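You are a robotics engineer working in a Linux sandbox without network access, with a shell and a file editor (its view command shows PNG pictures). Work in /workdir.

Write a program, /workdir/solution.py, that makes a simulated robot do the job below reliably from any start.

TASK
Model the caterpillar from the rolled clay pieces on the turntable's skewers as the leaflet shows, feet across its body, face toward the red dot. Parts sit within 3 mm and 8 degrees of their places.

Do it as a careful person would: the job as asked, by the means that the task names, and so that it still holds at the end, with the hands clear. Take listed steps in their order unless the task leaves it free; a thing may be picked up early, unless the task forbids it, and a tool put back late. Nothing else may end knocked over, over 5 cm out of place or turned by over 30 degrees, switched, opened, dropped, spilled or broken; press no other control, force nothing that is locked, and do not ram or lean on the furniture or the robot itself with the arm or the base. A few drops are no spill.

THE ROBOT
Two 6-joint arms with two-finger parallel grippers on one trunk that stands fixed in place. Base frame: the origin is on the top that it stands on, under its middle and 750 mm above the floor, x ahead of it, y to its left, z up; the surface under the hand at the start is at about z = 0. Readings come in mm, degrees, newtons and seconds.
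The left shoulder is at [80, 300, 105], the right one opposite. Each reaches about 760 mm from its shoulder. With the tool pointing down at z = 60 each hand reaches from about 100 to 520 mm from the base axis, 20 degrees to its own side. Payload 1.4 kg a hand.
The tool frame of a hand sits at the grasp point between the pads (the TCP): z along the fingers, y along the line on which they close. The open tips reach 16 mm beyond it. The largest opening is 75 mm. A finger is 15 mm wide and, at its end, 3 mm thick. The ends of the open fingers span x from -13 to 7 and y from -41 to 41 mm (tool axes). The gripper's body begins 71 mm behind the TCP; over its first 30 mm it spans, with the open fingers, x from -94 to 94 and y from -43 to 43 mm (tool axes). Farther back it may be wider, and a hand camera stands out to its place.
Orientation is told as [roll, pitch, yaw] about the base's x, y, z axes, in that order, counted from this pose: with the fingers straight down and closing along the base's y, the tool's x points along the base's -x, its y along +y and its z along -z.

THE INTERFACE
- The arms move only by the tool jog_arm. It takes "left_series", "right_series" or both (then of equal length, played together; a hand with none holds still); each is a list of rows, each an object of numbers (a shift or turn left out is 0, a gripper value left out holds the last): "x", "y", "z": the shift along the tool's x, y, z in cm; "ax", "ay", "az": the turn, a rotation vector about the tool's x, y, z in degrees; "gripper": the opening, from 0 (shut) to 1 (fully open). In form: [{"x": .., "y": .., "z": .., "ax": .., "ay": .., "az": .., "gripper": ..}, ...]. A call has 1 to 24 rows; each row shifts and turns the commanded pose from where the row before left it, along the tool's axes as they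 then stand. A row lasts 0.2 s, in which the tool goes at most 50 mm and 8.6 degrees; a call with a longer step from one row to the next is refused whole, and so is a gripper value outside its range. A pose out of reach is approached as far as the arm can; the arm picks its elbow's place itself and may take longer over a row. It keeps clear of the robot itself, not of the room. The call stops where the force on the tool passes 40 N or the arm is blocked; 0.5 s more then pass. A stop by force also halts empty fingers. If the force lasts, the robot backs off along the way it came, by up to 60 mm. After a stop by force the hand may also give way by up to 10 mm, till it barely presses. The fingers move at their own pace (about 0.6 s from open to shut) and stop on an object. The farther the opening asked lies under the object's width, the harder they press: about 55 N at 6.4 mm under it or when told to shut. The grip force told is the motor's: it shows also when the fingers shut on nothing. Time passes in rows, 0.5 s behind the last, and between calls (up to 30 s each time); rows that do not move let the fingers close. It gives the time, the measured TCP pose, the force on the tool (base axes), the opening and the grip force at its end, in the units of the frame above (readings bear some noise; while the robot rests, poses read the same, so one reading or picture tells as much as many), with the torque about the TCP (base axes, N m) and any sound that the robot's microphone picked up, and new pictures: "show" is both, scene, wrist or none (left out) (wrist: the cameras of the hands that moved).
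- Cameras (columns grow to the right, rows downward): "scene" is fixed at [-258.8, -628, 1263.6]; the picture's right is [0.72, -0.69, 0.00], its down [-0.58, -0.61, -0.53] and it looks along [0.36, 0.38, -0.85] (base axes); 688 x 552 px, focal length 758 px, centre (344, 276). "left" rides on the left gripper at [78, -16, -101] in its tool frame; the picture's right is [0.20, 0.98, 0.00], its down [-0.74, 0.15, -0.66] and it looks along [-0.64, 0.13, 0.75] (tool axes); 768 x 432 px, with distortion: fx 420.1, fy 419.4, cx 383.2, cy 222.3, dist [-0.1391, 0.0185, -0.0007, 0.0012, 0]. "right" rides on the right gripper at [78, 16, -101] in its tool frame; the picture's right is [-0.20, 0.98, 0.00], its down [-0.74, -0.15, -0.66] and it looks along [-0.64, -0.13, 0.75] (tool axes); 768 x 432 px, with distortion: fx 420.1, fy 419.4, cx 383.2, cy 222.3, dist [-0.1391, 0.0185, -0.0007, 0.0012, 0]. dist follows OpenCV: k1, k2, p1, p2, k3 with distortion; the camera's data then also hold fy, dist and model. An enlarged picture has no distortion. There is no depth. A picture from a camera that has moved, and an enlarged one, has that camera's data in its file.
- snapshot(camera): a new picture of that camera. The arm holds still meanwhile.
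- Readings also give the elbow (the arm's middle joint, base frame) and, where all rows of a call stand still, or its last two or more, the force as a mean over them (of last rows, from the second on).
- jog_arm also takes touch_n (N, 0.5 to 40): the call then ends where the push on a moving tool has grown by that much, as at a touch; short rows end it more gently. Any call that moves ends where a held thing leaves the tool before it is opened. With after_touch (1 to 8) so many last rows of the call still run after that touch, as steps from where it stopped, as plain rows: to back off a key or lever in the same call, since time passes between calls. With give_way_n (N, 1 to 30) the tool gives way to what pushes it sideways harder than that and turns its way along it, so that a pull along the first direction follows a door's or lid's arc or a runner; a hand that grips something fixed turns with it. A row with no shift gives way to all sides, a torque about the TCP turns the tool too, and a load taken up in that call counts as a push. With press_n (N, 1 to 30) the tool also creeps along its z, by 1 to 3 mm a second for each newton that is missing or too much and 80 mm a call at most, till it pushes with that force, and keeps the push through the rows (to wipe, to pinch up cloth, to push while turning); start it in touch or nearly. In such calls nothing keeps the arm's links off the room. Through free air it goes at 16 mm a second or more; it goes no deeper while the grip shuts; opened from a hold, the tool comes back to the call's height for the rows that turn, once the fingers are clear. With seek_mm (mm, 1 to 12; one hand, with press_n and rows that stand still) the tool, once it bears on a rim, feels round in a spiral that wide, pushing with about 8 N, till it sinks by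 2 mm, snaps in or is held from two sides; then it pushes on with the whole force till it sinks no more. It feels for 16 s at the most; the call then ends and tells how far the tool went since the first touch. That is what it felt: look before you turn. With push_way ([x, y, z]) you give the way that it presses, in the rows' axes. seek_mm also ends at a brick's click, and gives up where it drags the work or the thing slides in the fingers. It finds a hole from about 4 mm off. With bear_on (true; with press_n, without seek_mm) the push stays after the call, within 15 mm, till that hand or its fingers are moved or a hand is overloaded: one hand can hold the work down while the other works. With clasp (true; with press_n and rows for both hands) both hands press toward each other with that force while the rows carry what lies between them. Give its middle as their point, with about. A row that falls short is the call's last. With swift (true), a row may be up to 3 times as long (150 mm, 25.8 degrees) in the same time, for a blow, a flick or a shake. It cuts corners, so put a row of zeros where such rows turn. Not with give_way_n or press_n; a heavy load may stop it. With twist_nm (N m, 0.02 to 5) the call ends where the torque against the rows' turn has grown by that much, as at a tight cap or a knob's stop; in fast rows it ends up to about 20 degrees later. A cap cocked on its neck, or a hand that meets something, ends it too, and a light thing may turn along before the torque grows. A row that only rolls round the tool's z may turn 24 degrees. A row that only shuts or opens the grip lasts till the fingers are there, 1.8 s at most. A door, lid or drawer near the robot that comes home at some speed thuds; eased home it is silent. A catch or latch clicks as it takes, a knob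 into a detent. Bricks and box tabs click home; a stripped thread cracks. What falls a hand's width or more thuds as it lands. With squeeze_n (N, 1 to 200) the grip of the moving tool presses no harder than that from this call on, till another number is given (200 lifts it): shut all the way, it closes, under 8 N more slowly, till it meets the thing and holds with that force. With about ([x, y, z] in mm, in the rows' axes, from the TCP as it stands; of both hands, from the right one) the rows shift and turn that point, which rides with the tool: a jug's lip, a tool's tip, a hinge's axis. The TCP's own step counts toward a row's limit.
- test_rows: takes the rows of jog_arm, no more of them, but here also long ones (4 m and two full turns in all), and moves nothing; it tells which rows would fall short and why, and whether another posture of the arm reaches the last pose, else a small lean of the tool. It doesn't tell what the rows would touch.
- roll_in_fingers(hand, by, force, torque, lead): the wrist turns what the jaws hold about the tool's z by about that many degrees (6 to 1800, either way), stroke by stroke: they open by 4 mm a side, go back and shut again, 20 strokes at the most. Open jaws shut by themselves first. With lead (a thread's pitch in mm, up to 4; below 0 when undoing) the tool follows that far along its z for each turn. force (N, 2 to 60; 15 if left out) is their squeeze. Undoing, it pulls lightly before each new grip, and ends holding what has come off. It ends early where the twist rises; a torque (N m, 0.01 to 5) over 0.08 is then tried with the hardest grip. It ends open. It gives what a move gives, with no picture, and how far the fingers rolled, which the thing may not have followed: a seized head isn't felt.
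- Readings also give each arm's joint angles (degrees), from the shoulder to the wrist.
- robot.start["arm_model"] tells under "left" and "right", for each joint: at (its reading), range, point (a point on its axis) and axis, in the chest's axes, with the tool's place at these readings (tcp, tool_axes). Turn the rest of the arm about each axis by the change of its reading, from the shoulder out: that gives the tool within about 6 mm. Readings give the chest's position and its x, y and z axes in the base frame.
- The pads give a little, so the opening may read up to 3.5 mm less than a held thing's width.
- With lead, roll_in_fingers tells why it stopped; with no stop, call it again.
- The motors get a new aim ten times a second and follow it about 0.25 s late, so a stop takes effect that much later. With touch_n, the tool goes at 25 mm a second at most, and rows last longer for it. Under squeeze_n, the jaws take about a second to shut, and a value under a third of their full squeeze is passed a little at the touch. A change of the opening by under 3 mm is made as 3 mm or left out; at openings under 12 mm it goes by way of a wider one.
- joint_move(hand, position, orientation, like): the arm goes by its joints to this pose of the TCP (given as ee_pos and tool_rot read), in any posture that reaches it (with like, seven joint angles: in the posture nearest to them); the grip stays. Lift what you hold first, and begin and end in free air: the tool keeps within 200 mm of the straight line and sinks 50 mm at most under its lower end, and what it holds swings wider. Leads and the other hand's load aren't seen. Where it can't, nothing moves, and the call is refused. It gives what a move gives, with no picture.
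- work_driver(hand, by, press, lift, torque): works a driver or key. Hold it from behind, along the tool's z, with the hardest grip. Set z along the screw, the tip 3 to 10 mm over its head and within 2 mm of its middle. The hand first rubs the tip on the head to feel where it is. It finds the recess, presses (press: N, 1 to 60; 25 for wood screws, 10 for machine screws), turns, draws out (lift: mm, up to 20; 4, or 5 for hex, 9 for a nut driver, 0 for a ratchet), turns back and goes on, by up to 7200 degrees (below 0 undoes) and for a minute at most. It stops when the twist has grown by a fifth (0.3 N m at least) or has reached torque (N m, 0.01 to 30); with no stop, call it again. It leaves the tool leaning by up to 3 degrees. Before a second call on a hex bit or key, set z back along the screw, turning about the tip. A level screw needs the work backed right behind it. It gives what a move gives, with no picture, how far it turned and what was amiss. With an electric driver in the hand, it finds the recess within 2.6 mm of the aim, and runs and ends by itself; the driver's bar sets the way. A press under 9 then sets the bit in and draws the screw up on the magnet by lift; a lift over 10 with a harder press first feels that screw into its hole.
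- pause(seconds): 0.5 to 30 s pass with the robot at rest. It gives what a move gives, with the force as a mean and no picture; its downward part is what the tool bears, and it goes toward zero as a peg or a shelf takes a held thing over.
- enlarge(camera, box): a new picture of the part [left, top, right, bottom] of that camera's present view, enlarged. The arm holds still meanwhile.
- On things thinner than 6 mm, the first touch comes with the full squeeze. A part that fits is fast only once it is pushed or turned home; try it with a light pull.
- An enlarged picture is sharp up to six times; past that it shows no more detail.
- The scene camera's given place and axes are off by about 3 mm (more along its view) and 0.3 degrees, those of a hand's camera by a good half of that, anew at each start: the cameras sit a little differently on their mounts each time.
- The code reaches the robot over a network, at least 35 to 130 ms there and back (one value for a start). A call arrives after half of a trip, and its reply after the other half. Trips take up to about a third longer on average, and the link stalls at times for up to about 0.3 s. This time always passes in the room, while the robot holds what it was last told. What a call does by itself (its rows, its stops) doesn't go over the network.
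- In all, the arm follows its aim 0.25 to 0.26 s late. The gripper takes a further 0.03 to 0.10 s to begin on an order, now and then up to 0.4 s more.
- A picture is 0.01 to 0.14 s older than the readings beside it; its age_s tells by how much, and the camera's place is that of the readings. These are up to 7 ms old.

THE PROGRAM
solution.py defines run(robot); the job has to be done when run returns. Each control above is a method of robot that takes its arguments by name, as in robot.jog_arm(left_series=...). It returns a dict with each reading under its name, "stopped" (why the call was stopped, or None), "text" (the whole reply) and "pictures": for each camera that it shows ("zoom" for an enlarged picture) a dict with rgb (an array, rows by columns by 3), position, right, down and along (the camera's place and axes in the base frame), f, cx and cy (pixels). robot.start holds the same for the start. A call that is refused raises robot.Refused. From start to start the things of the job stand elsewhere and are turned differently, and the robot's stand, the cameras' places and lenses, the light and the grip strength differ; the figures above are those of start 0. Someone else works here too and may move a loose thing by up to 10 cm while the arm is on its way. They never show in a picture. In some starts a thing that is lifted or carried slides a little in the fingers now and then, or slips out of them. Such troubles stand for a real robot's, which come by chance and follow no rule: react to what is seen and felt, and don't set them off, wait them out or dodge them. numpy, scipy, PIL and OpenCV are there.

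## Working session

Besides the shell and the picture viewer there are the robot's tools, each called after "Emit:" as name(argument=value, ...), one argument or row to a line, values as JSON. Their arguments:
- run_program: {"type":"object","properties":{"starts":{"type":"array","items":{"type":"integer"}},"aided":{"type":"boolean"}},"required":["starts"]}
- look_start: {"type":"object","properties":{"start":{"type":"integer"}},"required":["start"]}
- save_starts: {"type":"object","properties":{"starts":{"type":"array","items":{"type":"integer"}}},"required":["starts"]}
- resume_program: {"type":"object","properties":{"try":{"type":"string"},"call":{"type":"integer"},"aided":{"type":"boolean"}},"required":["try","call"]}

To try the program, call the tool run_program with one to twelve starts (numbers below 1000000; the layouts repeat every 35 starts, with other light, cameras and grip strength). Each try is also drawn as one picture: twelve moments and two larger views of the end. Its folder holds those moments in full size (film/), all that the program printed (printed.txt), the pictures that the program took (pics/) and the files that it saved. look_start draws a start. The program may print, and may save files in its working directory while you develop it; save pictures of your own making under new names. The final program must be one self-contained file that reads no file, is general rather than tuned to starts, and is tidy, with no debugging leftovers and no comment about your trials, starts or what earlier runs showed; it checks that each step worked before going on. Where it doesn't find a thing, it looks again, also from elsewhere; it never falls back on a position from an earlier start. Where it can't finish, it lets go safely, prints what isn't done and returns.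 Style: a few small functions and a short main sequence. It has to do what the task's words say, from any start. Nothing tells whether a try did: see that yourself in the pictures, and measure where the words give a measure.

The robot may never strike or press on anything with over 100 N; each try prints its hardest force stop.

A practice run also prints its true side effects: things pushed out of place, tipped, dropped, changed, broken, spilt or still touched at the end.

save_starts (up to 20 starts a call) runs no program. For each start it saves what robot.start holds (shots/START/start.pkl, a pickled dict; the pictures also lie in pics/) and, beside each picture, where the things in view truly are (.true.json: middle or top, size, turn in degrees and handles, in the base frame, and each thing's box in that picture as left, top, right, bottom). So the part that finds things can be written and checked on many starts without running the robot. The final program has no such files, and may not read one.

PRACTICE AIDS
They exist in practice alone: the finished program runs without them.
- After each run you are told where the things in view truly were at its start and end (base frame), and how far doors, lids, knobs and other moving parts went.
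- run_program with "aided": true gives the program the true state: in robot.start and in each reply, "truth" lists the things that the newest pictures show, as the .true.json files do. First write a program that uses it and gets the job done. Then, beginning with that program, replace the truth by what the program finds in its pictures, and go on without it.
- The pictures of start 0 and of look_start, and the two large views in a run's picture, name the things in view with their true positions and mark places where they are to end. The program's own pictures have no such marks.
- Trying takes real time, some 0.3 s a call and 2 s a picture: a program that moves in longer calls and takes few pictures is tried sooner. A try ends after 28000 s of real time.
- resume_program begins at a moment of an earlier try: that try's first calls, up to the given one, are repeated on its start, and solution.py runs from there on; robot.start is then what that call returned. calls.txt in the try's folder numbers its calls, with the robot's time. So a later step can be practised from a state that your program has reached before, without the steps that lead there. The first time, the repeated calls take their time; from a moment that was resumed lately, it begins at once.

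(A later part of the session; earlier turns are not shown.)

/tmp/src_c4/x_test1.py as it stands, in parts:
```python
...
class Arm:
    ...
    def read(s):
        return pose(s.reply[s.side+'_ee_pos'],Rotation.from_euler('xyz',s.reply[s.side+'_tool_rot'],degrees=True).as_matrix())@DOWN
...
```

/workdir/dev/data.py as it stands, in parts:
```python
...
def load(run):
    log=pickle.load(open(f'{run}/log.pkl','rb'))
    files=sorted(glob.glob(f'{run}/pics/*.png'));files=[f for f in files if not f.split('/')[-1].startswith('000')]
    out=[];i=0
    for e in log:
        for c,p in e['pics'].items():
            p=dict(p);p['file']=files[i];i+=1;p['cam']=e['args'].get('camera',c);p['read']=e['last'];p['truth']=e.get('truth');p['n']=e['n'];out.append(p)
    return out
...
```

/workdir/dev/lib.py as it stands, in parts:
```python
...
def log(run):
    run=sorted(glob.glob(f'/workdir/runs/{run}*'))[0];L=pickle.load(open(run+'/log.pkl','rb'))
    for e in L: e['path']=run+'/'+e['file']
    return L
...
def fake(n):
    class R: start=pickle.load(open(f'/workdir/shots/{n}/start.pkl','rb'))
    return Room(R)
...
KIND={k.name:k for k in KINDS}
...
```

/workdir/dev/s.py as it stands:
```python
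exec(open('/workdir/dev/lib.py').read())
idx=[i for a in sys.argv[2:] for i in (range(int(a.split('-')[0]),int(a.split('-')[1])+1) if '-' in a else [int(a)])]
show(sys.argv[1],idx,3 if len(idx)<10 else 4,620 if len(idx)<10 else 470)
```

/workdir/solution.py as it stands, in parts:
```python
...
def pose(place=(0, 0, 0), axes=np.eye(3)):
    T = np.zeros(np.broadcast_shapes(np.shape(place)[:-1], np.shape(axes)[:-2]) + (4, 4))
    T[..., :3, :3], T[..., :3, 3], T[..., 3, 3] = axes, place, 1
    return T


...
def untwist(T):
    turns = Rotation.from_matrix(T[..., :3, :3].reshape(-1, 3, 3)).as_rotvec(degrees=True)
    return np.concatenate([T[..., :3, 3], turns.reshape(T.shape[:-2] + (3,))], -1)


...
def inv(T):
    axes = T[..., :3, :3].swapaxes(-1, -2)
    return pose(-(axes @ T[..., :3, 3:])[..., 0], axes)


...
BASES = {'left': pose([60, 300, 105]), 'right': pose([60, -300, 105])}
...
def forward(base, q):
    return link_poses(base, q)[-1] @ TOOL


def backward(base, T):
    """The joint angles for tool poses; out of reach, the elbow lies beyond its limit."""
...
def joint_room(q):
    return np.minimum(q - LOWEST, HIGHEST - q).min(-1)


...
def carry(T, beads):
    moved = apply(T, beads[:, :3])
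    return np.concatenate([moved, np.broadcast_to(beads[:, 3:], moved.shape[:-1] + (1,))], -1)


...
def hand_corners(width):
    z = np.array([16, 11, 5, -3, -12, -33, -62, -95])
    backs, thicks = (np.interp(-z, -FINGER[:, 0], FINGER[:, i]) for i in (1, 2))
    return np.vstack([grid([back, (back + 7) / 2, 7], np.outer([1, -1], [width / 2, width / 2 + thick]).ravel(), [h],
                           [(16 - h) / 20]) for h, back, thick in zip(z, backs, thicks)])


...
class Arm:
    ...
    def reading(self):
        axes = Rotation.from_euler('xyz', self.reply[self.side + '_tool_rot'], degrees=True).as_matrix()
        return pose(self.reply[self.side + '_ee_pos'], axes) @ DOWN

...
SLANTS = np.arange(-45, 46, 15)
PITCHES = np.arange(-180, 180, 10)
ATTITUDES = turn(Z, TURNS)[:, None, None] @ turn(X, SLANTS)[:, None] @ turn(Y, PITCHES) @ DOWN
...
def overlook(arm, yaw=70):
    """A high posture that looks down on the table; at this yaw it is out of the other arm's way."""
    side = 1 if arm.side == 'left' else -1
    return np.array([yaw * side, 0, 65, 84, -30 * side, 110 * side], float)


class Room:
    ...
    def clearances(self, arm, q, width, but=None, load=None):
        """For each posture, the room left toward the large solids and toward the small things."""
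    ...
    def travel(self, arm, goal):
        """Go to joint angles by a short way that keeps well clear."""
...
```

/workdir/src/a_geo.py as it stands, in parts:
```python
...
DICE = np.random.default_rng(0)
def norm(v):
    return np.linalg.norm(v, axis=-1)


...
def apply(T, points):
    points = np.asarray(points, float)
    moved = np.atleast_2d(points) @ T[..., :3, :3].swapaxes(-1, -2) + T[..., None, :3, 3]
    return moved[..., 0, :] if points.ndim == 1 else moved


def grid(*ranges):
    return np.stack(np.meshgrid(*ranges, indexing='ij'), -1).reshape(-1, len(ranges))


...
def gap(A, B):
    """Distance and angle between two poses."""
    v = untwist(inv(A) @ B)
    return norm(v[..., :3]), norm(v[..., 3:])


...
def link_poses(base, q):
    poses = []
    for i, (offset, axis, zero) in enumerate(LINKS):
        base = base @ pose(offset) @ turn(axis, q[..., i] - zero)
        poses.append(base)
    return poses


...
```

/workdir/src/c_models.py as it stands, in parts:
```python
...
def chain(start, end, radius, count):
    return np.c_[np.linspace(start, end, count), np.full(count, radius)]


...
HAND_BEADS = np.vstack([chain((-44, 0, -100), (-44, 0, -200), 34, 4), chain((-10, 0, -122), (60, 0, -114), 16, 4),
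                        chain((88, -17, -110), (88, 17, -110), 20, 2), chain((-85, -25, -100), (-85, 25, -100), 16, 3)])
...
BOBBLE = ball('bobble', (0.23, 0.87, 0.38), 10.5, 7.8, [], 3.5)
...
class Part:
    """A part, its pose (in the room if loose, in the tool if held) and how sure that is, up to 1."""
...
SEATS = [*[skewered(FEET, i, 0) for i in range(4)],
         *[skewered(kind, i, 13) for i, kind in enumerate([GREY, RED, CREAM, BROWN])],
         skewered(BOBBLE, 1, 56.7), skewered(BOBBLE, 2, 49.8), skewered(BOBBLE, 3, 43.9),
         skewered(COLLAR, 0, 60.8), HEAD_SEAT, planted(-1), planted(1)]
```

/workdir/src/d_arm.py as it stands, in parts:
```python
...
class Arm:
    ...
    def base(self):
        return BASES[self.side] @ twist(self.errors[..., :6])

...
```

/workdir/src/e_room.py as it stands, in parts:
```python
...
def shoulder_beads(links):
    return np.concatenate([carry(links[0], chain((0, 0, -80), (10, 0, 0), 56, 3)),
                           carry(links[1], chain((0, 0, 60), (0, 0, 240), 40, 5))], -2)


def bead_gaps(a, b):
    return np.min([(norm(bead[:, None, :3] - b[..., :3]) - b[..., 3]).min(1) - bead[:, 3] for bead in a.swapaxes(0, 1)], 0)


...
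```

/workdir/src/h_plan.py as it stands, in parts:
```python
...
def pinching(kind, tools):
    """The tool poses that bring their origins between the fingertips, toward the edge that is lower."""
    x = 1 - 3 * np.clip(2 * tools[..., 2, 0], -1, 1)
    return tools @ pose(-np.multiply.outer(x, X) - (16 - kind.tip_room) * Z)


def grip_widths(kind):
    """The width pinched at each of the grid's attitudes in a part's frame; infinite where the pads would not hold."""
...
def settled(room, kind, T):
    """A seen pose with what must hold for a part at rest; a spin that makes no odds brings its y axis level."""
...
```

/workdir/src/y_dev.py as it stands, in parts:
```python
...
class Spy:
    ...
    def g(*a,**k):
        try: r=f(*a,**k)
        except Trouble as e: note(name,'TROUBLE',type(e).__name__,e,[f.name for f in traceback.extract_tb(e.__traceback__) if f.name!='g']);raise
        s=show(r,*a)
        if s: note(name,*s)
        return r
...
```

View /workdir/viz/m1.png

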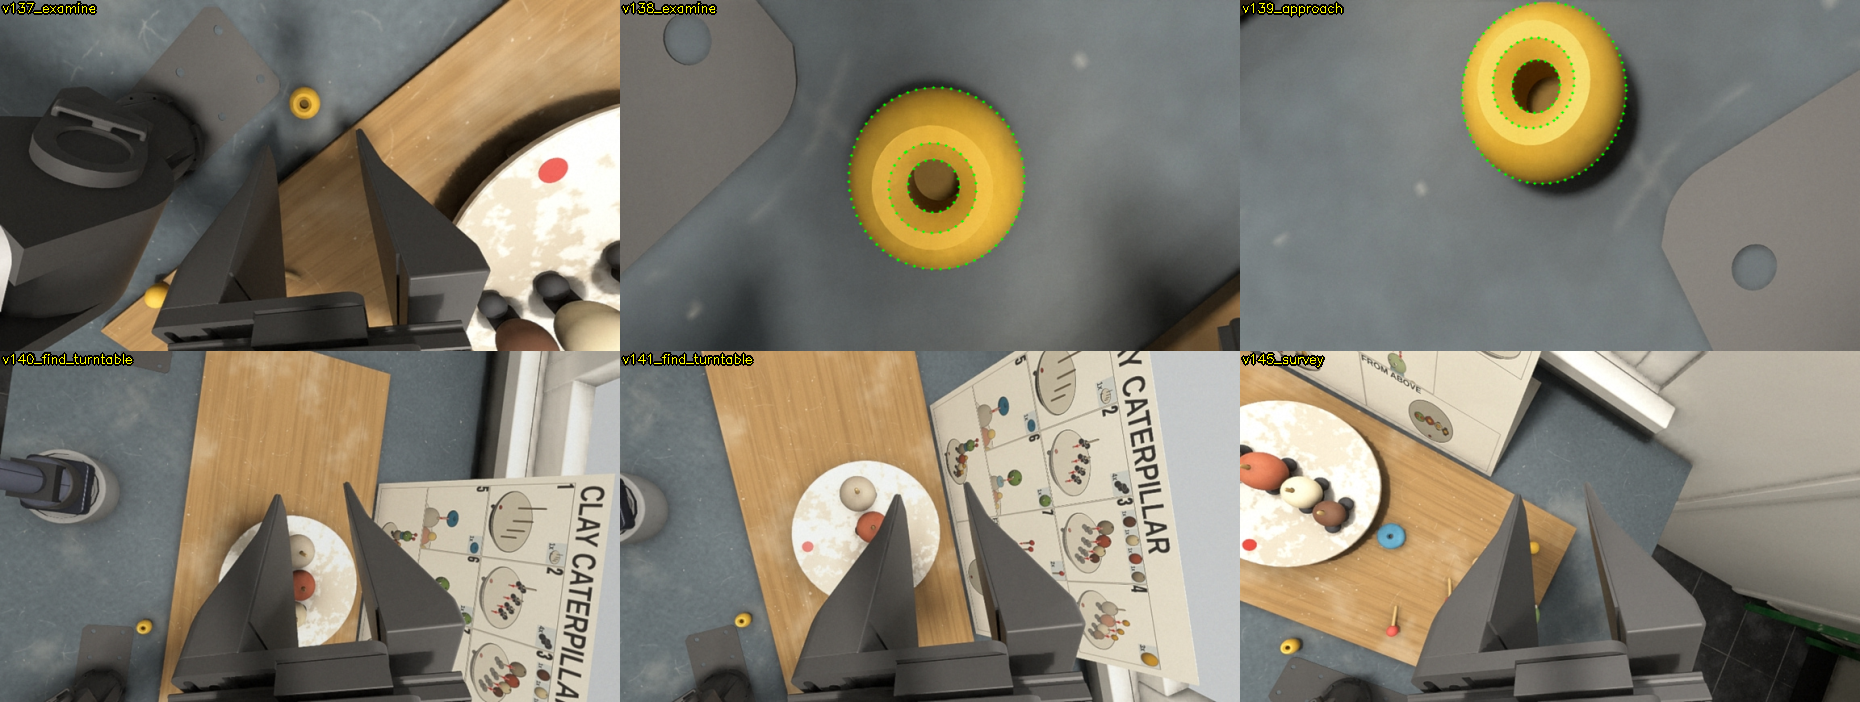

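```bash
cd /workdir && cat > /tmp/x_reach.py <<'E'

import pickle,time
def row(T):
    return dict(zip(('x','y','z','ax','ay','az'),(untwist(T)/[10,10,10,1,1,1]).tolist()))
def run(robot):
    room=Room(robot);L,arm=room.arms
    for a in room.arms: room.travel(a,overlook(a))
    rng=np.random.default_rng(1);out=[]
    q0=np.array([0,10,90,60,0,0.]);room.travel(arm,q0);T0=arm.reading();q0=backward(BASES['right'],T0)
    t0=time.time()
    A=ATTITUDES[:,abs(SLANTS)<=45][:,:,abs(PITCHES)<=70].reshape(-1,4,4)
    while len(out)<700:
        mode=len(out)%7
        if mode<5:
            a=rng.uniform(-100,130);r=rng.uniform(70,260);p=np.array([60+r*np.cos(np.radians(a)),-300+r*np.sin(np.radians(a)),rng.uniform(8,90)])
        elif mode==5: p=np.array([rng.uniform(20,170),rng.uniform(-150,130),rng.uniform(8,90)])
        else: p=np.array([rng.uniform(20,220),rng.uniform(120,280),rng.uniform(8,90)])
        T=pose(p)@rng.choice(A);q=backward(BASES['right'],T)
        if joint_room(q)<2: continue
        large=room.clearances(arm,q[None],75)[0][0]
        if not -25<large: continue
        lo=carry(T,hand_corners(75))[:,2].min()
        if lo<0: continue
        via=q.copy();via[1]-=12;via[2]-=28;via[3]=np.clip(via[3]+20,-80,80)
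        P=forward(BASES['right'],np.vstack([np.linspace(q0,via,8,False),np.linspace(via,q,8)]));P[0]=T0
        r=robot.test_rows(right_series=[row(S) for S in inv(P[:-1])@P[1:]])
        out.append((q,large,r['text'],{k:v for k,v in r.items() if k not in('text','pictures')}))
    pickle.dump(out,open('reach.pkl','wb'));print(time.time()-t0)
E
cat src/[a-w]_*.py /tmp/x_reach.py > solution.py
```

```text
(no output)
```

Emit:
run_program(
  starts=[2],
  aided=true,
)

```text
start 2: the program ran to its end; ended at 60 s after 707 calls; force stops 0; side effects: none; picture: runs/016_start2/film.png
truly, at the start (base frame, mm): modelling turntable middle [326.0, -106.0, 74.0], turned -90.0 degrees; pair of clay feet middle [117.0, 39.0, 7.0], turned 154.0 degrees; grey clay ball middle [156.0, 133.0, 34.0], turned 179.0 degrees; pair of clay feet middle [281.0, 396.0, 7.0], turned -16.0 degrees; red clay ball middle [414.0, 205.0, 32.0], turned 4.0 degrees; yellow clay bobble middle [112.0, -196.0, 9.0], turned 151.0 degrees; pair of clay feet middle [319.0, 196.0, 17.0], turned 97.0 degrees; cream clay ball middle [371.0, 120.0, 29.0], turned -38.0 degrees; yellow clay bobble middle [399.0, -449.0, 19.0], turned -104.0 degrees; brown clay ball middle [331.0, 385.0, 17.0], turned -20.0 degrees; yellow clay bobble middle [152.0, -408.0, 19.0], turned -55.0 degrees; blue clay collar middle [316.0, -243.0, 16.0], turned -156.0 degrees; green clay head middle [293.0, -483.0, 35.0], turned 97.0 degrees; red clay feeler middle [274.0, -361.0, 16.0], turned 120.0 degrees; red clay feeler middle [201.0, -306.0, 16.0], turned 112.0 degrees; caterpillar ware board middle [306.0, -106.0, 12.0], turned -90.0 degrees
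truly, at the end (base frame, mm): modelling turntable middle [326.0, -106.0, 74.0], turned -90.0 degrees; red clay ball middle [414.0, 205.0, 32.0], turned 4.0 degrees; yellow clay bobble middle [112.0, -196.0, 9.0], turned 151.0 degrees; cream clay ball middle [371.0, 120.0, 29.0], turned -38.0 degrees; yellow clay bobble middle [399.0, -449.0, 19.0], turned -104.0 degrees; brown clay ball middle [331.0, 385.0, 17.0], turned -20.0 degrees; yellow clay bobble middle [152.0, -408.0, 19.0], turned -55.0 degrees; blue clay collar middle [316.0, -243.0, 16.0], turned -156.0 degrees; green clay head middle [293.0, -483.0, 35.0], turned 97.0 degrees; red clay feeler middle [274.0, -361.0, 16.0], turned 120.0 degrees; red clay feeler middle [201.0, -306.0, 16.0], turned 112.0 degrees; caterpillar leaflet middle [570.0, -120.0, 133.0], turned -90.0 degrees; caterpillar ware board middle [306.0, -106.0, 12.0], turned -90.0 degrees
75.236487865448
```

```bash
cd /workdir && cat > /tmp/r2.py <<'E'
exec(open('/workdir/dev/lib.py').read())
import re,collections
D=pickle.load(open('runs/016_start2/reach.pkl','rb'))
print(D[0][3].keys())
c=collections.Counter(re.sub(r'[-\d.]+','N',d[2])[:300] for d in D)
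for k,v in c.most_common(8): print(v,k,'\n')
bad=[d for d in D if 'short' in d[2]]
print(len(bad)); print(bad[0][2][:900]); print(bad[5][2][:900])
E
python3 /tmp/r2.py
```

```text
dict_keys(['stopped', 'every row is in reach', 'truth'])
450 every row is in reach 

62 right hand would fall short: row N (row N: the arm would meet the robot's body; short by N mm and N degrees; no clear posture reaches the last pose from here; it does with the tool turned by [N, N, N] degrees about the base axes) 

36 right hand would fall short: row N, N (row N: the arm would meet the robot's body; short by N mm and N degrees; no clear posture reaches the last pose from here) 

19 right hand would fall short: row N, N (row N: the arm would meet the robot's body; short by N mm and N degrees; no clear posture reaches the last pose from here; it does with the tool turned by [N, N, N] degrees about the base axes) 

14 right hand would fall short: row N (row N: the arm would meet the robot's body; short by N mm and N degrees; no clear posture reaches the last pose from here) 

14 right hand would fall short: row N, N, N (row N: the arm would meet the robot's body; short by N mm and N degrees; no clear posture reaches the last pose from here) 

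13 right hand would fall short: row N, N, N (row N: the arm would meet the robot's body; short by N mm and N degrees; no clear posture reaches the last pose from here; it does with the tool turned by [N, N, N] degrees about the base axes) 

9 right hand would fall short: row N, N, N, N (row N: the arm would meet the robot's body; short by N mm and N degrees; no clear posture reaches the last pose from here) 

250
right hand would fall short: row 9, 10, 11, 12, 13, 14, 15 (row 9: the arm would meet the other arm; short by 17.0 mm and 1.0 degrees; no clear posture reaches the last pose from here)
right hand would fall short: row 15 (row 15: the arm would meet the robot's body; short by 15.0 mm and 4.0 degrees; no clear posture reaches the last pose from here; it does with the tool turned by [-5.0, 5.0, -13.0] degrees about the base axes)
```

```bash
cd /workdir && cat >> /tmp/r2.py <<'E'
why=[re.findall(r'row (\d+): ([^;]*);',d[2]) for d in D]
print(collections.Counter(w[0][1] if w else 'ok' for w in why))
Q=np.array([d[0] for d in D]);large=np.array([d[1] for d in D]);T=forward(BASES['right'],Q)
lab=np.array([w[0][1] if w else 'ok' for w in why]);lastok=np.array([('15' not in d[2].split('(')[0]) for d in D])
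print('bad but last ok',((lab!='ok')&lastok).sum())
links=link_poses(BASES['right'],Q)
hand=carry(T,HAND_BEADS);g=bead_gaps(hand,shoulder_beads(links))
mode=np.arange(len(D))%7
for lo,hi in ((-99,0),(0,10),(10,20),(20,30),(30,40),(40,60),(60,80),(80,300)):
    m=(g>=lo)&(g<hi)&(mode<5);print(lo,hi,m.sum(),(~lastok[m]).sum())
print('mast')
for lo,hi in ((-25,-10),(-10,0),(0,5),(5,10),(10,20),(20,30),(30,300)):
    for md in (5,6):
        m=(large>=lo)&(large<hi)&(mode==md);print(lo,hi,md,m.sum(),(~lastok[m]).sum(),end=' | ')
    print()
for i in np.flatnonzero((mode<5)&~lastok&(g>20))[:25]: print(Q[i].round(),T[i,:3,3].round(),g[i].round(),why[i][0],re.findall(r'short by ([\d.]+)',D[i][2]))
E
python3 /tmp/r2.py | tail -n +21
```

```text
Counter({'ok': 450, "the arm would meet the robot's body": 217, 'the arm would meet the other arm': 22, "the arm can't take that pose from this posture": 7, 'joint 2 at its end (1 is at the shoulder)': 3, 'joint 4 at its end (1 is at the shoulder)': 1})
bad but last ok 4
-99 0 54 39
0 10 48 26
10 20 37 22
20 30 53 23
30 40 44 12
40 60 84 29
60 80 62 11
80 300 118 10
mast
-25 -10 5 21 15 | -25 -10 6 8 5 | 
-10 0 5 14 6 | -10 0 6 9 4 | 
0 5 5 6 4 | 0 5 6 8 3 | 
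5 10 5 8 3 | 5 10 6 13 5 | 
10 20 5 23 2 | 10 20 6 16 9 | 
20 30 5 11 0 | 20 30 6 28 14 | 
30 300 5 17 0 | 30 300 6 18 4 | 
[ 40.   2. 144.  75.   9. -60.] [  56. -219.   40.] 27.0 ('12', "the arm would meet the robot's body") ['4.0']
[ 62. -40. 141.  77.  30.  87.] [  69. -186.   78.] 39.0 ('14', "the arm would meet the robot's body") ['4.0']
[ 17.   1. 138.  80.  14. -65.] [ 108. -203.   60.] 45.0 ('15', "the arm would meet the robot's body") ['9.0']
[ 69. -12. 145.  34.  33. -53.] [ 18. -69.  46.] 80.0 ('12', "the arm would meet the robot's body") ['17.0']
[-54.  -2. 140.  77.   7. -69.] [ 151. -325.   45.] 41.0 ('15', "the arm would meet the robot's body") ['12.0']
[ 85. -13. 130.  44.  38.  37.] [ -1. -47.  86.] 66.0 ('13', "the arm would meet the robot's body") ['8.0']
[-55.   9. 132.  80.  -9.  60.] [  61. -414.   54.] 72.0 ('15', "the arm would meet the robot's body") ['10.0']
[ 98.  10. 125.  64.  -2.   7.] [  51. -141.   21.] 22.0 ('8', "the arm would meet the robot's body") ['20.0']
[ 27. -35. 146.  68.  25. -54.] [ 101. -164.   80.] 36.0 ('15', "the arm would meet the robot's body") ['8.0']
[133.  -4. 134.  75.   2.  35.] [  10. -217.   53.] 21.0 ('7', "the arm would meet the robot's body") ['33.0']
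[ 90. -24. 150.  51. -18.  45.] [ 141. -172.   27.] 32.0 ('15', "the arm would meet the robot's body") ['23.0']
[ -24.   -7.  136.   82.    1. -108.] [ 171. -300.   47.] 45.0 ('15', "the arm would meet the robot's body") ['8.0']
[ -29.  -17.  140.   80.   27. -106.] [ 213. -254.   83.] 21.0 ('15', "the arm would meet the robot's body") ['19.0']
[-106.   -9.  141.   79.   39.   91.] [ 105. -400.   49.] 27.0 ('15', "the arm would meet the robot's body") ['3.0']
[ 33. -24. 146.  65.  -7.  42.] [ 162. -292.   36.] 24.0 ('14', "the arm would meet the robot's body") ['17.0']
[-103.   20.  122.   79.   10.  -34.] [  83. -435.   46.] 50.0 ('15', "the arm would meet the robot's body") ['15.0']
[ -36.  -41.  141.   79.   -0. -114.] [ 179. -336.   78.] 21.0 ('14', "the arm would meet the robot's body") ['9.0']
[-48. -27. 140.  84.   5. -73.] [ 146. -311.   78.] 25.0 ('14', "the arm would meet the robot's body") ['15.0']
[-77. -12. 142.  79. -21. -88.] [  58. -372.   38.] 30.0 ('13', "the arm would meet the robot's body") ['3.0']
[ 16. -21. 138.  73.  11.  45.] [ 151. -274.   59.] 22.0 ('15', "the arm would meet the robot's body") ['7.0']
[-29.   7. 153.  61. -48.  40.] [  40. -452.   56.] 28.0 ('14', "the arm would meet the robot's body") ['19.0']
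[ 40.  -1. 135.  81.  -8. -48.] [ 107. -247.   61.] 36.0 ('15', "the arm would meet the robot's body") ['24.0']
[129.   8. 131.  81. -24. -74.] [  22. -207.   41.] 57.0 ('6', "the arm would meet the robot's body") ['8.0']
[ 63. -36. 139.  72.   8.  56.] [ 123. -203.   77.] 41.0 ('15', "the arm would meet the robot's body") ['16.0']
[  1.  14. 131.  84.   1.  41.] [ 133. -324.   62.] 33.0 ('15', "the arm would meet the robot's body") ['20.0']
```

```bash
cd /workdir && cat > /tmp/r3.py <<'E'
exec(open('/workdir/dev/lib.py').read())
import re,collections
D=pickle.load(open('runs/016_start2/reach.pkl','rb'))
Q=np.array([d[0] for d in D]);T=forward(BASES['right'],Q)
body=np.array(["robot's body" in d[2] or 'other arm' in d[2] for d in D]);ok=np.array(['every row' in d[2] for d in D])
lastbad=np.array([('15' in d[2].split('(')[0]) for d in D])
bad=body&lastbad
links=link_poses(BASES['right'],Q)
H=grid(np.arange(-100,101,20),np.arange(-60,61,20),np.arange(-220,21,20))
P=apply(T,H)
extra={'fore':apply(links[2],chain((40,0,50),(245,0,60),0,6)[:,:3]),'wr':apply(links[3],np.array([(0,0,0),(0,0,-74),(45,0,-74),(85,0,-74.)]))}
names=[tuple(h) for h in H]+[(k,i) for k,v in extra.items() for i in range(v.shape[1])]
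P=np.concatenate([P,*extra.values()],1)
B={}
for nm,(x,y) in {'own':(60,-300),'other':(60,300),'mast':(0,0),'own+20':(80,-300),'other+20':(80,300)}.items():
    for z in (0,30,60,90,120,150): B[nm,z]=np.array([x,y,z])[None,None]
for z in (0,60,130,200): B['upper',z]=apply(links[1],[0,0,z])[:,None]
F={k:norm(P-b) for k,b in B.items()}
left=bad.copy()
for it in range(12):
    best=None
    for k,d in F.items():
        t=np.sort(d[ok],0)[1];n=((d<t)&left[:,None]).sum(0);i=n.argmax()
        if best is None or n[i]>best[0]: best=(n[i],k,i,t[i])
    n,k,i,t=best;left&=~(F[k][:,i]<t);print(n,k,names[i],round(t),left.sum())
E
python3 /tmp/r3.py
```

```text
93 ('own', 90) (np.int64(-40), np.int64(0), np.int64(-60)) 138 143
36 ('other', 90) (np.int64(-20), np.int64(-20), np.int64(-60)) 141 107
34 ('mast', 60) (np.int64(-60), np.int64(0), np.int64(-60)) 112 73
13 ('own', 90) (np.int64(-20), np.int64(20), np.int64(-20)) 117 60
7 ('own', 0) (np.int64(-100), np.int64(0), np.int64(-200)) 195 53
6 ('own', 30) (np.int64(80), np.int64(0), np.int64(-100)) 105 47
6 ('mast', 30) (np.int64(20), np.int64(-20), np.int64(-20)) 109 41
5 ('own', 90) (np.int64(-40), np.int64(-20), np.int64(-80)) 132 36
5 ('upper', 60) (np.int64(80), np.int64(20), np.int64(-120)) 67 31
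4 ('mast', 0) (np.int64(0), np.int64(20), np.int64(-100)) 148 27
4 ('upper', 0) (np.int64(20), np.int64(-60), np.int64(20)) 67 23
3 ('upper', 200) (np.int64(20), np.int64(-20), np.int64(-140)) 161 20
```

```bash
cd /workdir && cat > /tmp/r4.py <<'E'
exec(open('/tmp/r3.py').read().split("H=grid")[0])
from scipy.optimize import minimize
use=ok|bad;y=np.where(bad,1,-1)[use];T=T[use];U=links[1][use];F2=links[2][use];W=links[3][use]
def seg(p,a,b):
    a=np.broadcast_to(a,(len(p),3))[:,None];b=np.broadcast_to(b,(len(p),3))[:,None];d=b-a
    t=(((p-a)*d).sum(-1)/((d*d).sum(-1)+1e-9)).clip(0,1);return norm(p-a-t[...,None]*d)
def gaps(v):
    h=v[:15].reshape(5,3);p=apply(T,np.c_[h[:,0],np.zeros(5),h[:,1]]);r=h[:,2]
    z0,z1,mz0,mz1,mr,ur,pr,px,fr=v[15:]
    p=np.concatenate([p,apply(W,[[0,0,-74.]])],1);r=np.r_[r,fr]
    g=[seg(p,[60,-300,z0],[60,-300,z1])-65,seg(p,[60,300,z0],[60,300,z1])-65,seg(p,[0,0,mz0],[0,0,mz1])-mr,seg(p,[0,0,60],[px,0,600])-pr]
    u=seg(p,apply(U,[0,0,0]),apply(U,[0,0,264]))-ur;u[:,5]=999
    return np.array(g+[u])-r
v0=np.array([-44,-70,65, -20,-20,45, 70,-110,30, -44,-170,50, 0,0,20, 20,100,0,60,55,35,30,-180,40.])
def loss(v):
    g=gaps(v);m=-3*np.log(np.exp(-g/3).sum((0,2)))
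    return np.log1p(np.exp((y*m/4).clip(max=6))).sum()+((v-v0)**2).sum()/2500
best=None
for k in range(4):
    r=minimize(loss,v0+DICE.normal(0,8*(k>0),len(v0)),method='L-BFGS-B',options=dict(eps=.05,maxiter=150))
    m=gaps(r.x).min((0,2));print(round(r.fun),'miss',((m>0)&(y>0)).sum(),'false',((m<0)&(y<0)).sum(),r.x.round())
    if best is None or r.fun<best.fun: best=r
m=gaps(best.x).min((0,2));print(np.sort(m[y>0])[-15:].round(),np.sort(m[y<0])[:15].round())
g=gaps(best.x).transpose(1,0,2).reshape(len(y),-1).argmin(1)[y>0];print(collections.Counter(zip(*np.divmod(g,6))))
E
time python3 /tmp/r4.py | sed 's/np.int64//g'
```

```text
171 miss 35 false 29 [ -61. -102.   80.  -31.  -58.   87.   64. -105.   45.  -31. -191.   55.    5.    0.   22.   20.   43.   -3.   -3.   60.   32.   21. -216.   40.]
171 miss 35 false 29 [ -61. -102.   80.  -31.  -58.   87.   64. -105.   45.  -31. -191.   55.    5.    0.   22.   20.   43.   -3.   -3.   60.   32.   21. -216.   40.]
175 miss 37 false 30 [ -36.  -68.   90.  -21.  -24.   42.   65. -105.   43.  -30. -185.   54.    7.   -3.   26.   19.   48.   -0.    3.   62.   33.   21. -189.   43.]
171 miss 35 false 29 [ -61. -102.   80.  -31.  -58.   86.   64. -105.   45.  -31. -191.   55.    5.    1.   22.   19.   43.   -2.   -2.   60.   32.   21. -215.   39.]
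[ 7.  8.  8. 11. 11. 12. 13. 13. 16. 17. 21. 25. 25. 25. 33.] [-34. -29. -14. -12.  -9.  -8.  -7.  -6.  -6.  -6.  -6.  -4.  -4.  -3.  -3.]
Counter({((0), (1)): 61, ((4), (1)): 46, ((1), (1)): 40, ((3), (0)): 19, ((3), (1)): 13, ((4), (2)): 12, ((2), (1)): 12, ((4), (0)): 8, ((0), (0)): 8, ((0), (2)): 6, ((3), (2)): 2, ((4), (3)): 2, ((3), (3)): 2, ((2), (2)): 2, ((0), (4)): 2, ((2), (0)): 1})
real	0m22.018s
user	0m39.119s
sys	0m0.080s
```

```bash
cd /workdir && cat >> dev/lib.py <<'E'
def state(e):
    """the room as it was at a logged picture"""
    room=fake(0);room.turntable,room.board,room.leaflet=e['turntable'],e['board'],e['leaflet'];room.built=SEATS[:e['built']]
    room.loose=[Part(KIND[k],T,s) for k,T,s in e['loose']]
    for a,er in zip(room.arms,e['errors']): a.errors=er
    return room
def att(T): return f'pitch {np.degrees(np.arcsin(T[2,0])):.0f} slant {np.degrees(np.arcsin(T[2,1])):.0f} yaw {np.degrees(np.arctan2(T[1,1],T[0,1])):.0f}'
E
cat > /tmp/p3.py <<'E'
exec(open('/workdir/dev/lib.py').read())
L=log('015_start7');e=L[159];room=state(e)
print([(p.kind.name,p.pose[:3,3].round(),round(p.score,2)) for p in room.loose])
k,g,s,T,q,m=e['fits'][0];part=min(room.loose,key=lambda p:gap(p.pose,T)[0]);part.pose=settled(room,BOBBLE,T);part.score=1;print(part.pose,room.board)
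tools=pinching(BOBBLE,part.pose@ATTITUDES)
for arm in room.arms:
    q=backward(arm.base(),tools);ok=(arm.room(q)>2)&(tools[...,2,2]<.1)&np.isfinite(grip_widths(BOBBLE))
    large,small=room.clearances(arm,q[ok],31,part);i=np.argsort(-np.minimum(large,small))[:4]
    print(arm.side,ok.sum(),[(att(tools[ok][j]),large[j].round(1),small[j].round(1)) for j in i],large.max(),small.max())
E
python3 /tmp/p3.py;python3 dev/s.py 015_start7 158 159
```

```text
[('bobble', array([ 178., -220.,    8.]), np.float64(0.8)), ('feeler', array([ 176., -186.,    8.]), np.float64(0.78)), ('collar', array([ 300., -398.,   16.]), np.float64(0.74)), ('feeler', array([ 260., -282.,   18.]), np.float64(0.69)), ('bobble', array([ 376., -352.,   18.]), np.float64(0.64)), ('head', array([ 432., -308.,   34.]), np.float64(0.57))]
[[  -0.89   -0.46   -0.    177.81]
 [   0.46   -0.89    0.   -220.69]
 [  -0.     -0.      1.      7.8 ]
 [   0.      0.      0.      1.  ]] [[  1.    -0.02  -0.   348.95]
 [  0.02   1.    -0.   -55.01]
 [  0.     0.     1.    -0.  ]
 [  0.     0.     0.     1.  ]]
left 99 [('pitch -20 slant 0 yaw -42', np.float64(-2.4), np.float64(-2.1)), ('pitch -30 slant 0 yaw -27', np.float64(-2.6), np.float64(1.6)), ('pitch -20 slant 0 yaw 48', np.float64(-2.7), np.float64(-1.8)), ('pitch -30 slant 0 yaw 48', np.float64(-1.5), np.float64(-2.8))] 3.27235053209667 9.814463454029646
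right 248 [('pitch -30 slant -0 yaw -147', np.float64(-2.6), np.float64(-0.5)), ('pitch -20 slant -0 yaw -147', np.float64(-2.7), np.float64(-1.3)), ('pitch -0 slant 0 yaw 48', np.float64(-2.7), np.float64(-2.2)), ('pitch -20 slant 0 yaw 48', np.float64(-2.7), np.float64(-1.8))] 1.5615360814423411 11.524937870792726
```

View /workdir/viz/m.png

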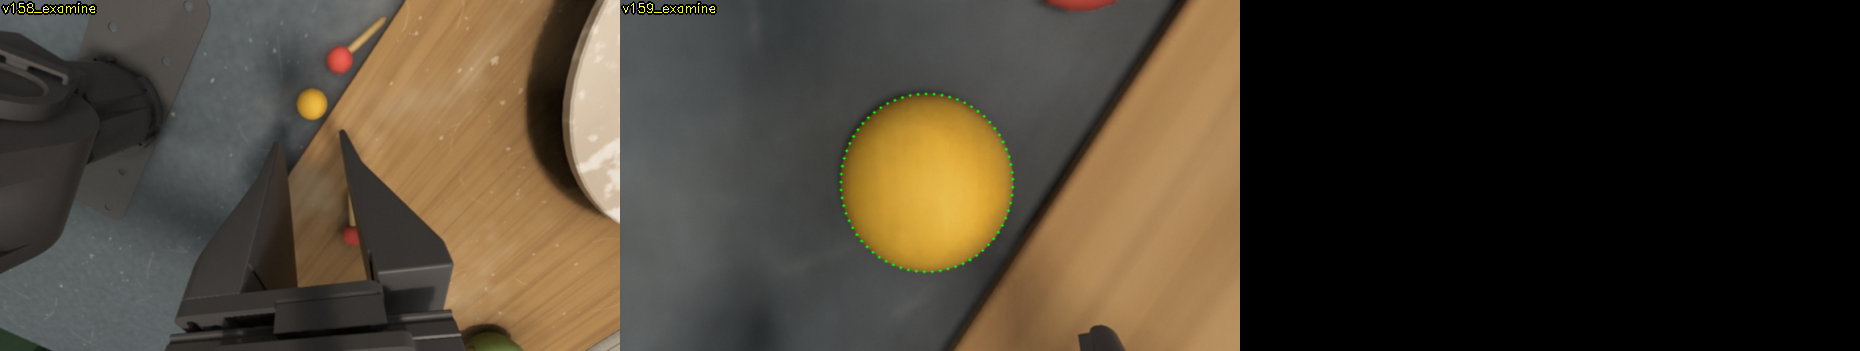

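```bash
cd /workdir && awk '/put_on head DONE/{f=1} f' runs/015_start2/dev.txt | grep -vE "sight_turntable \[|straight|survey" | head -64 | cut -c1-190
```

```text
[891 t1247 v270] put_on head DONE cpu 212 rss 317
[894 t1251 v272]    inspect head q0.94 m4 at [316.7 -41.  141.3] tilt 0 moved [ 0.9 -0.3 -0.8] 0.5 true [322.0, -48.0, 143.0] 0 -89.0
[894 t1251 v272] inspect head True [ 0.3  0.9 -0.8 -0.1  0.2  0.5]
[897 t1256 v274]    examine feeler q0.88 m0 at [ 175.9 -303.7   17.7] tilt 70 moved [ 1.9  2.3 -0.7] 70.1 true [201.0, -306.0, 16.0] 81 112.0
[897 t1256 v274] best_grasp feeler inf left pitch 70 slant -14 inf
[897 t1256 v274] put_on TROUBLE OutOfReach no way to take the feeler ['put_on', 'fetch', 'grasp', 'approach']
[927 t1305 v288]    sight_seat head q0.92 m4 at [318.1 -41.8 140.5] tilt 0 moved [ 0.8  0.7 -1.5] 1.3 true [322.0, -48.0, 143.0] 0 -89.0
[928 t1305 v289]    inspect feeler q0.27 m0 at [320.9 -27.8 188. ] tilt 1 moved [2.6 1.5 0.8] 1.4 true [201.0, -306.0, 16.0] 81 112.0
[928 t1305 v289] inspect feeler False None
[931 t1308 v291]    inspect head q0.95 m4 at [317.6 -42.2 140.8] tilt 1 moved [ 0.9  0.  -1. ] 1.1 true [322.0, -48.0, 143.0] 0 -89.0
[931 t1308 v291] inspect head True [-0.   0.9 -1.  -0.7  0.1  0.8]
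[935 t1318 v293]    examine feeler q0.93 m0 at [ 176.2 -303.6   18.7] tilt 66 moved [0.2 0.4 0.3] 66.5 true [201.0, -306.0, 16.0] 81 112.0
[935 t1318 v293] best_grasp feeler inf left pitch 66 slant -16 inf
[935 t1318 v293] put_on TROUBLE OutOfReach no way to take the feeler ['put_on', 'fetch', 'grasp', 'approach']
[964 t1363 v307]    sight_seat head q0.93 m4 at [318.1 -42.1 140.5] tilt 0 moved [ 1.1  0.2 -1.2] 1.1 true [322.0, -48.0, 143.0] 0 -89.0
[965 t1363 v308]    inspect feeler q0.27 m0 at [322.2 -28.2 188.5] tilt 0 moved [4.  1.5 1.2] 0.3 true [201.0, -306.0, 16.0] 81 112.0
[965 t1363 v308] inspect feeler False None
[968 t1366 v310]    inspect head q0.96 m4 at [318.  -41.9 140.8] tilt 1 moved [ 0.8  0.2 -0.4] 1.2 true [322.0, -48.0, 143.0] 0 -89.0
[968 t1366 v310] inspect head True [-0.2  0.8 -0.4 -0.9  0.1  0.8]
[972 t1375 v312]    examine feeler q0.93 m0 at [ 176.  -303.1   20. ] tilt 75 moved [-0.   0.9  1.6] 75.4 true [201.0, -306.0, 16.0] 81 112.0
[972 t1375 v312] best_grasp feeler 39.4 right pitch 24 slant 15 17.0
[975 t1385 v313]    approach feeler q0.97 m0 at [ 175.1 -303.7   19.7] tilt 78 moved [-0.9 -0.6 -1.5] 3.1 true [201.0, -306.0, 16.0] 81 112.0
[986 t1395 v314]    measure_load feeler q0.39 m0 at [ 170.9 -299.4   58. ] tilt 79 moved [-2.1  3.1 -0.1] 7.2 true [198.0, -306.0, 55.0] 84 111.0
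[986 t1395 v314] put_on TROUBLE Trouble the feeler has slipped ['put_on', 'fetch', 'measure_load']
[1013 t1435 v326] best_rest [ 410.8 -310.    30.6] pitch 20 slant 0 tilt 84
[1025 t1461 v328]    sight_seat head q0.93 m4 at [318.  -41.3 141.8] tilt 0 moved [ 1.5 -0.5 -0.7] 0.6 true [322.0, -48.0, 143.0] 0 -89.0
[1026 t1461 v329]    inspect feeler q0.28 m0 at [321.1 -28.7 189.4] tilt 0 moved [2.9 0.2 0.8] 0.2 true [428.0, -331.0, 16.0] 81 20.0
[1026 t1461 v329] inspect feeler False None
[1029 t1464 v331]    inspect head q0.95 m4 at [318.3 -42.  141.9] tilt 1 moved [ 0.9 -0.4 -0.7] 0.9 true [322.0, -48.0, 143.0] 0 -89.0
[1029 t1464 v331] inspect head True [ 0.4  0.9 -0.7 -0.6  0.   0.6]
[1032 t1470 v333]    examine feeler q0.95 m0 at [ 411.  -313.8   18. ] tilt 81 moved [-1.   0.2 -0.4] 80.6 true [428.0, -331.0, 16.0] 81 20.0
[1032 t1470 v333] best_grasp feeler 5.6 right pitch -21 slant -0 17.0
[1035 t1475 v334]    approach feeler q1.00 m0 at [ 413.3 -313.4   18.8] tilt 81 moved [2.3 0.4 0.4] 0.5 true [428.0, -331.0, 16.0] 81 20.0
[1041 t1481 v335]    measure_load feeler q1.00 m0 at [ 411.9 -314.5   59.1] tilt 81 moved [ 1.  -1.7  0. ] 1.5 true [426.0, -332.0, 56.0] 81 19.0
[1041 t1481 v335] best_seating pitch 60 slant 1 2.0
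[1041 t1481 v335] best_seating pitch 60 slant 1 2.0
[1043 t1487 v336]    measure_load feeler q0.93 m0 at [315.  -30.2 240. ] tilt 1 moved [ 0.  -0.1  0.2] 1.4 true [320.0, -36.0, 225.0] 1 15.0
[1045 t1487 v338]    sight_seat head q1.00 m2 at [316.2 -41.5 141.7] tilt 1 moved [-0.4 -0.3  0. ] 0.7 true [322.0, -48.0, 143.0] 0 -89.0
[1048 t1489 v339]    measure_load feeler q0.85 m0 at [314.8 -30.3 210.1] tilt 2 moved [-0.   0.1 -0.2] 0.9 true [320.0, -36.0, 196.0] 2 16.0
[1051 t1491 v340]    measure_load feeler q0.94 m0 at [315.6 -30.4 195.8] tilt 4 moved [-0.  0. -0.] 0.9 true [321.0, -36.0, 181.0] 3 16.0
[1054 t1495 v340] put_on feeler DONE cpu 268 rss 333
[1057 t1499 v342]    sight_seat head q0.86 m3 at [317.8 -41.3 141.6] tilt 0 moved [ 0.8 -0.2 -1. ] 0.7 true [322.0, -48.0, 143.0] 0 -89.0
[1058 t1499 v343]    inspect feeler q0.98 m0 at [317.4 -31.8 189. ] tilt 5 moved [-0.6 -2.8  0.5] 5.3 true [322.0, -37.0, 174.0] 6 16.0
[1058 t1499 v343] inspect feeler False [ 2.8 -0.6  0.5  0.9  5.2 -0.5]
[1058 t1499 v343] best_grasp feeler 0.0 right pitch -45 slant 2 17.0
[1061 t1505 v344]    approach feeler q1.00 m0 at [317.6 -31.4 190.1] tilt 16 moved [0.1 0.4 1.1] 10.7 true [322.0, -37.0, 174.0] 6 16.0
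[1061 t1505 v344] best_grasp feeler 0.0 right pitch -80 slant 8 17.0
[1064 t1509 v345]    approach feeler q0.93 m0 at [317.5 -30.7 192.1] tilt 13 moved [-0.   0.7  2. ] 3.8 true [322.0, -37.0, 174.0] 6 16.0
[1074 t1518 v346]    measure_load feeler q0.97 m0 at [317.7 -30.8 192.3] tilt 12 moved [-0.1  0.2  0.3] 1.0 true [322.0, -37.0, 175.0] 6 16.0
[1075 t1518 v347] sight_turntable TROUBLE Trouble the turntable is not where it was ['sight_turntable']
[1075 t1518 v347] sight_seat TROUBLE Trouble the turntable is not where it was ['sight_seat', 'sight_turntable']
[1110 t1578 v363]    sight_seat head q0.85 m4 at [318.  -42.3 140.5] tilt 0 moved [ 1.2 -0.  -1.1] 0.9 true [322.0, -48.0, 143.0] 0 -89.0
[1111 t1578 v364]    inspect feeler q1.00 m0 at [318.3 -33.1 187.9] tilt 6 moved [-0.  -3.2  0.5] 6.1 true [322.0, -37.0, 174.0] 7 15.0
[1111 t1578 v364] inspect feeler False [ 3.2  0.   0.6  1.6  5.9 -0.1]
[1111 t1578 v364] best_grasp feeler 0.0 left pitch -46 slant 4 17.0
[1114 t1585 v365]    approach feeler q1.00 m0 at [318.2 -34.5 188.2] tilt 3 moved [-0.1 -1.3  0.2] 6.3 true [322.0, -37.0, 174.0] 7 15.0
[1120 t1590 v366]    measure_load feeler q1.00 m0 at [318.6 -34.8 188.4] tilt 1 moved [ 0.4 -0.3  0.2] 1.5 true [322.0, -37.0, 174.0] 7 15.0
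[1122 t1590 v368]    sight_seat head q0.85 m2 at [317.  -44.  141.9] tilt 1 moved [ 0.2 -0.   0.1] 1.6 true [322.0, -48.0, 143.0] 0 -89.0
[1132 t1602 v370]    sight_seat head q0.87 m4 at [319.1 -41.4 140.5] tilt 0 moved [ 0.9 -0.  -1.3] 1.7 true [322.0, -48.0, 143.0] 0 -88.0
[1133 t1602 v371]    inspect feeler q1.00 m0 at [321.6 -32.  188. ] tilt 5 moved [ 2.6 -3.1  0.7] 5.3 true [323.0, -37.0, 174.0] 10 15.0
[1133 t1602 v371] inspect feeler False [3.  2.6 0.7 1.  5.2 0.6]
[1133 t1602 v371] best_grasp feeler 0.0 left pitch -85 slant 4 17.0
[1136 t1608 v372]    approach feeler q1.00 m0 at [319.8 -33.3 188.8] tilt 4 moved [-1.8 -1.3  0.7] 6.5 true [323.0, -37.0, 174.0] 10 15.0
[1142 t1615 v373]    measure_load feeler q0.98 m0 at [320.3 -33.4 190.3] tilt 5 moved [ 0.2 -0.2  1.5] 4.5 true [324.0, -37.0, 175.0] 9 15.0
```

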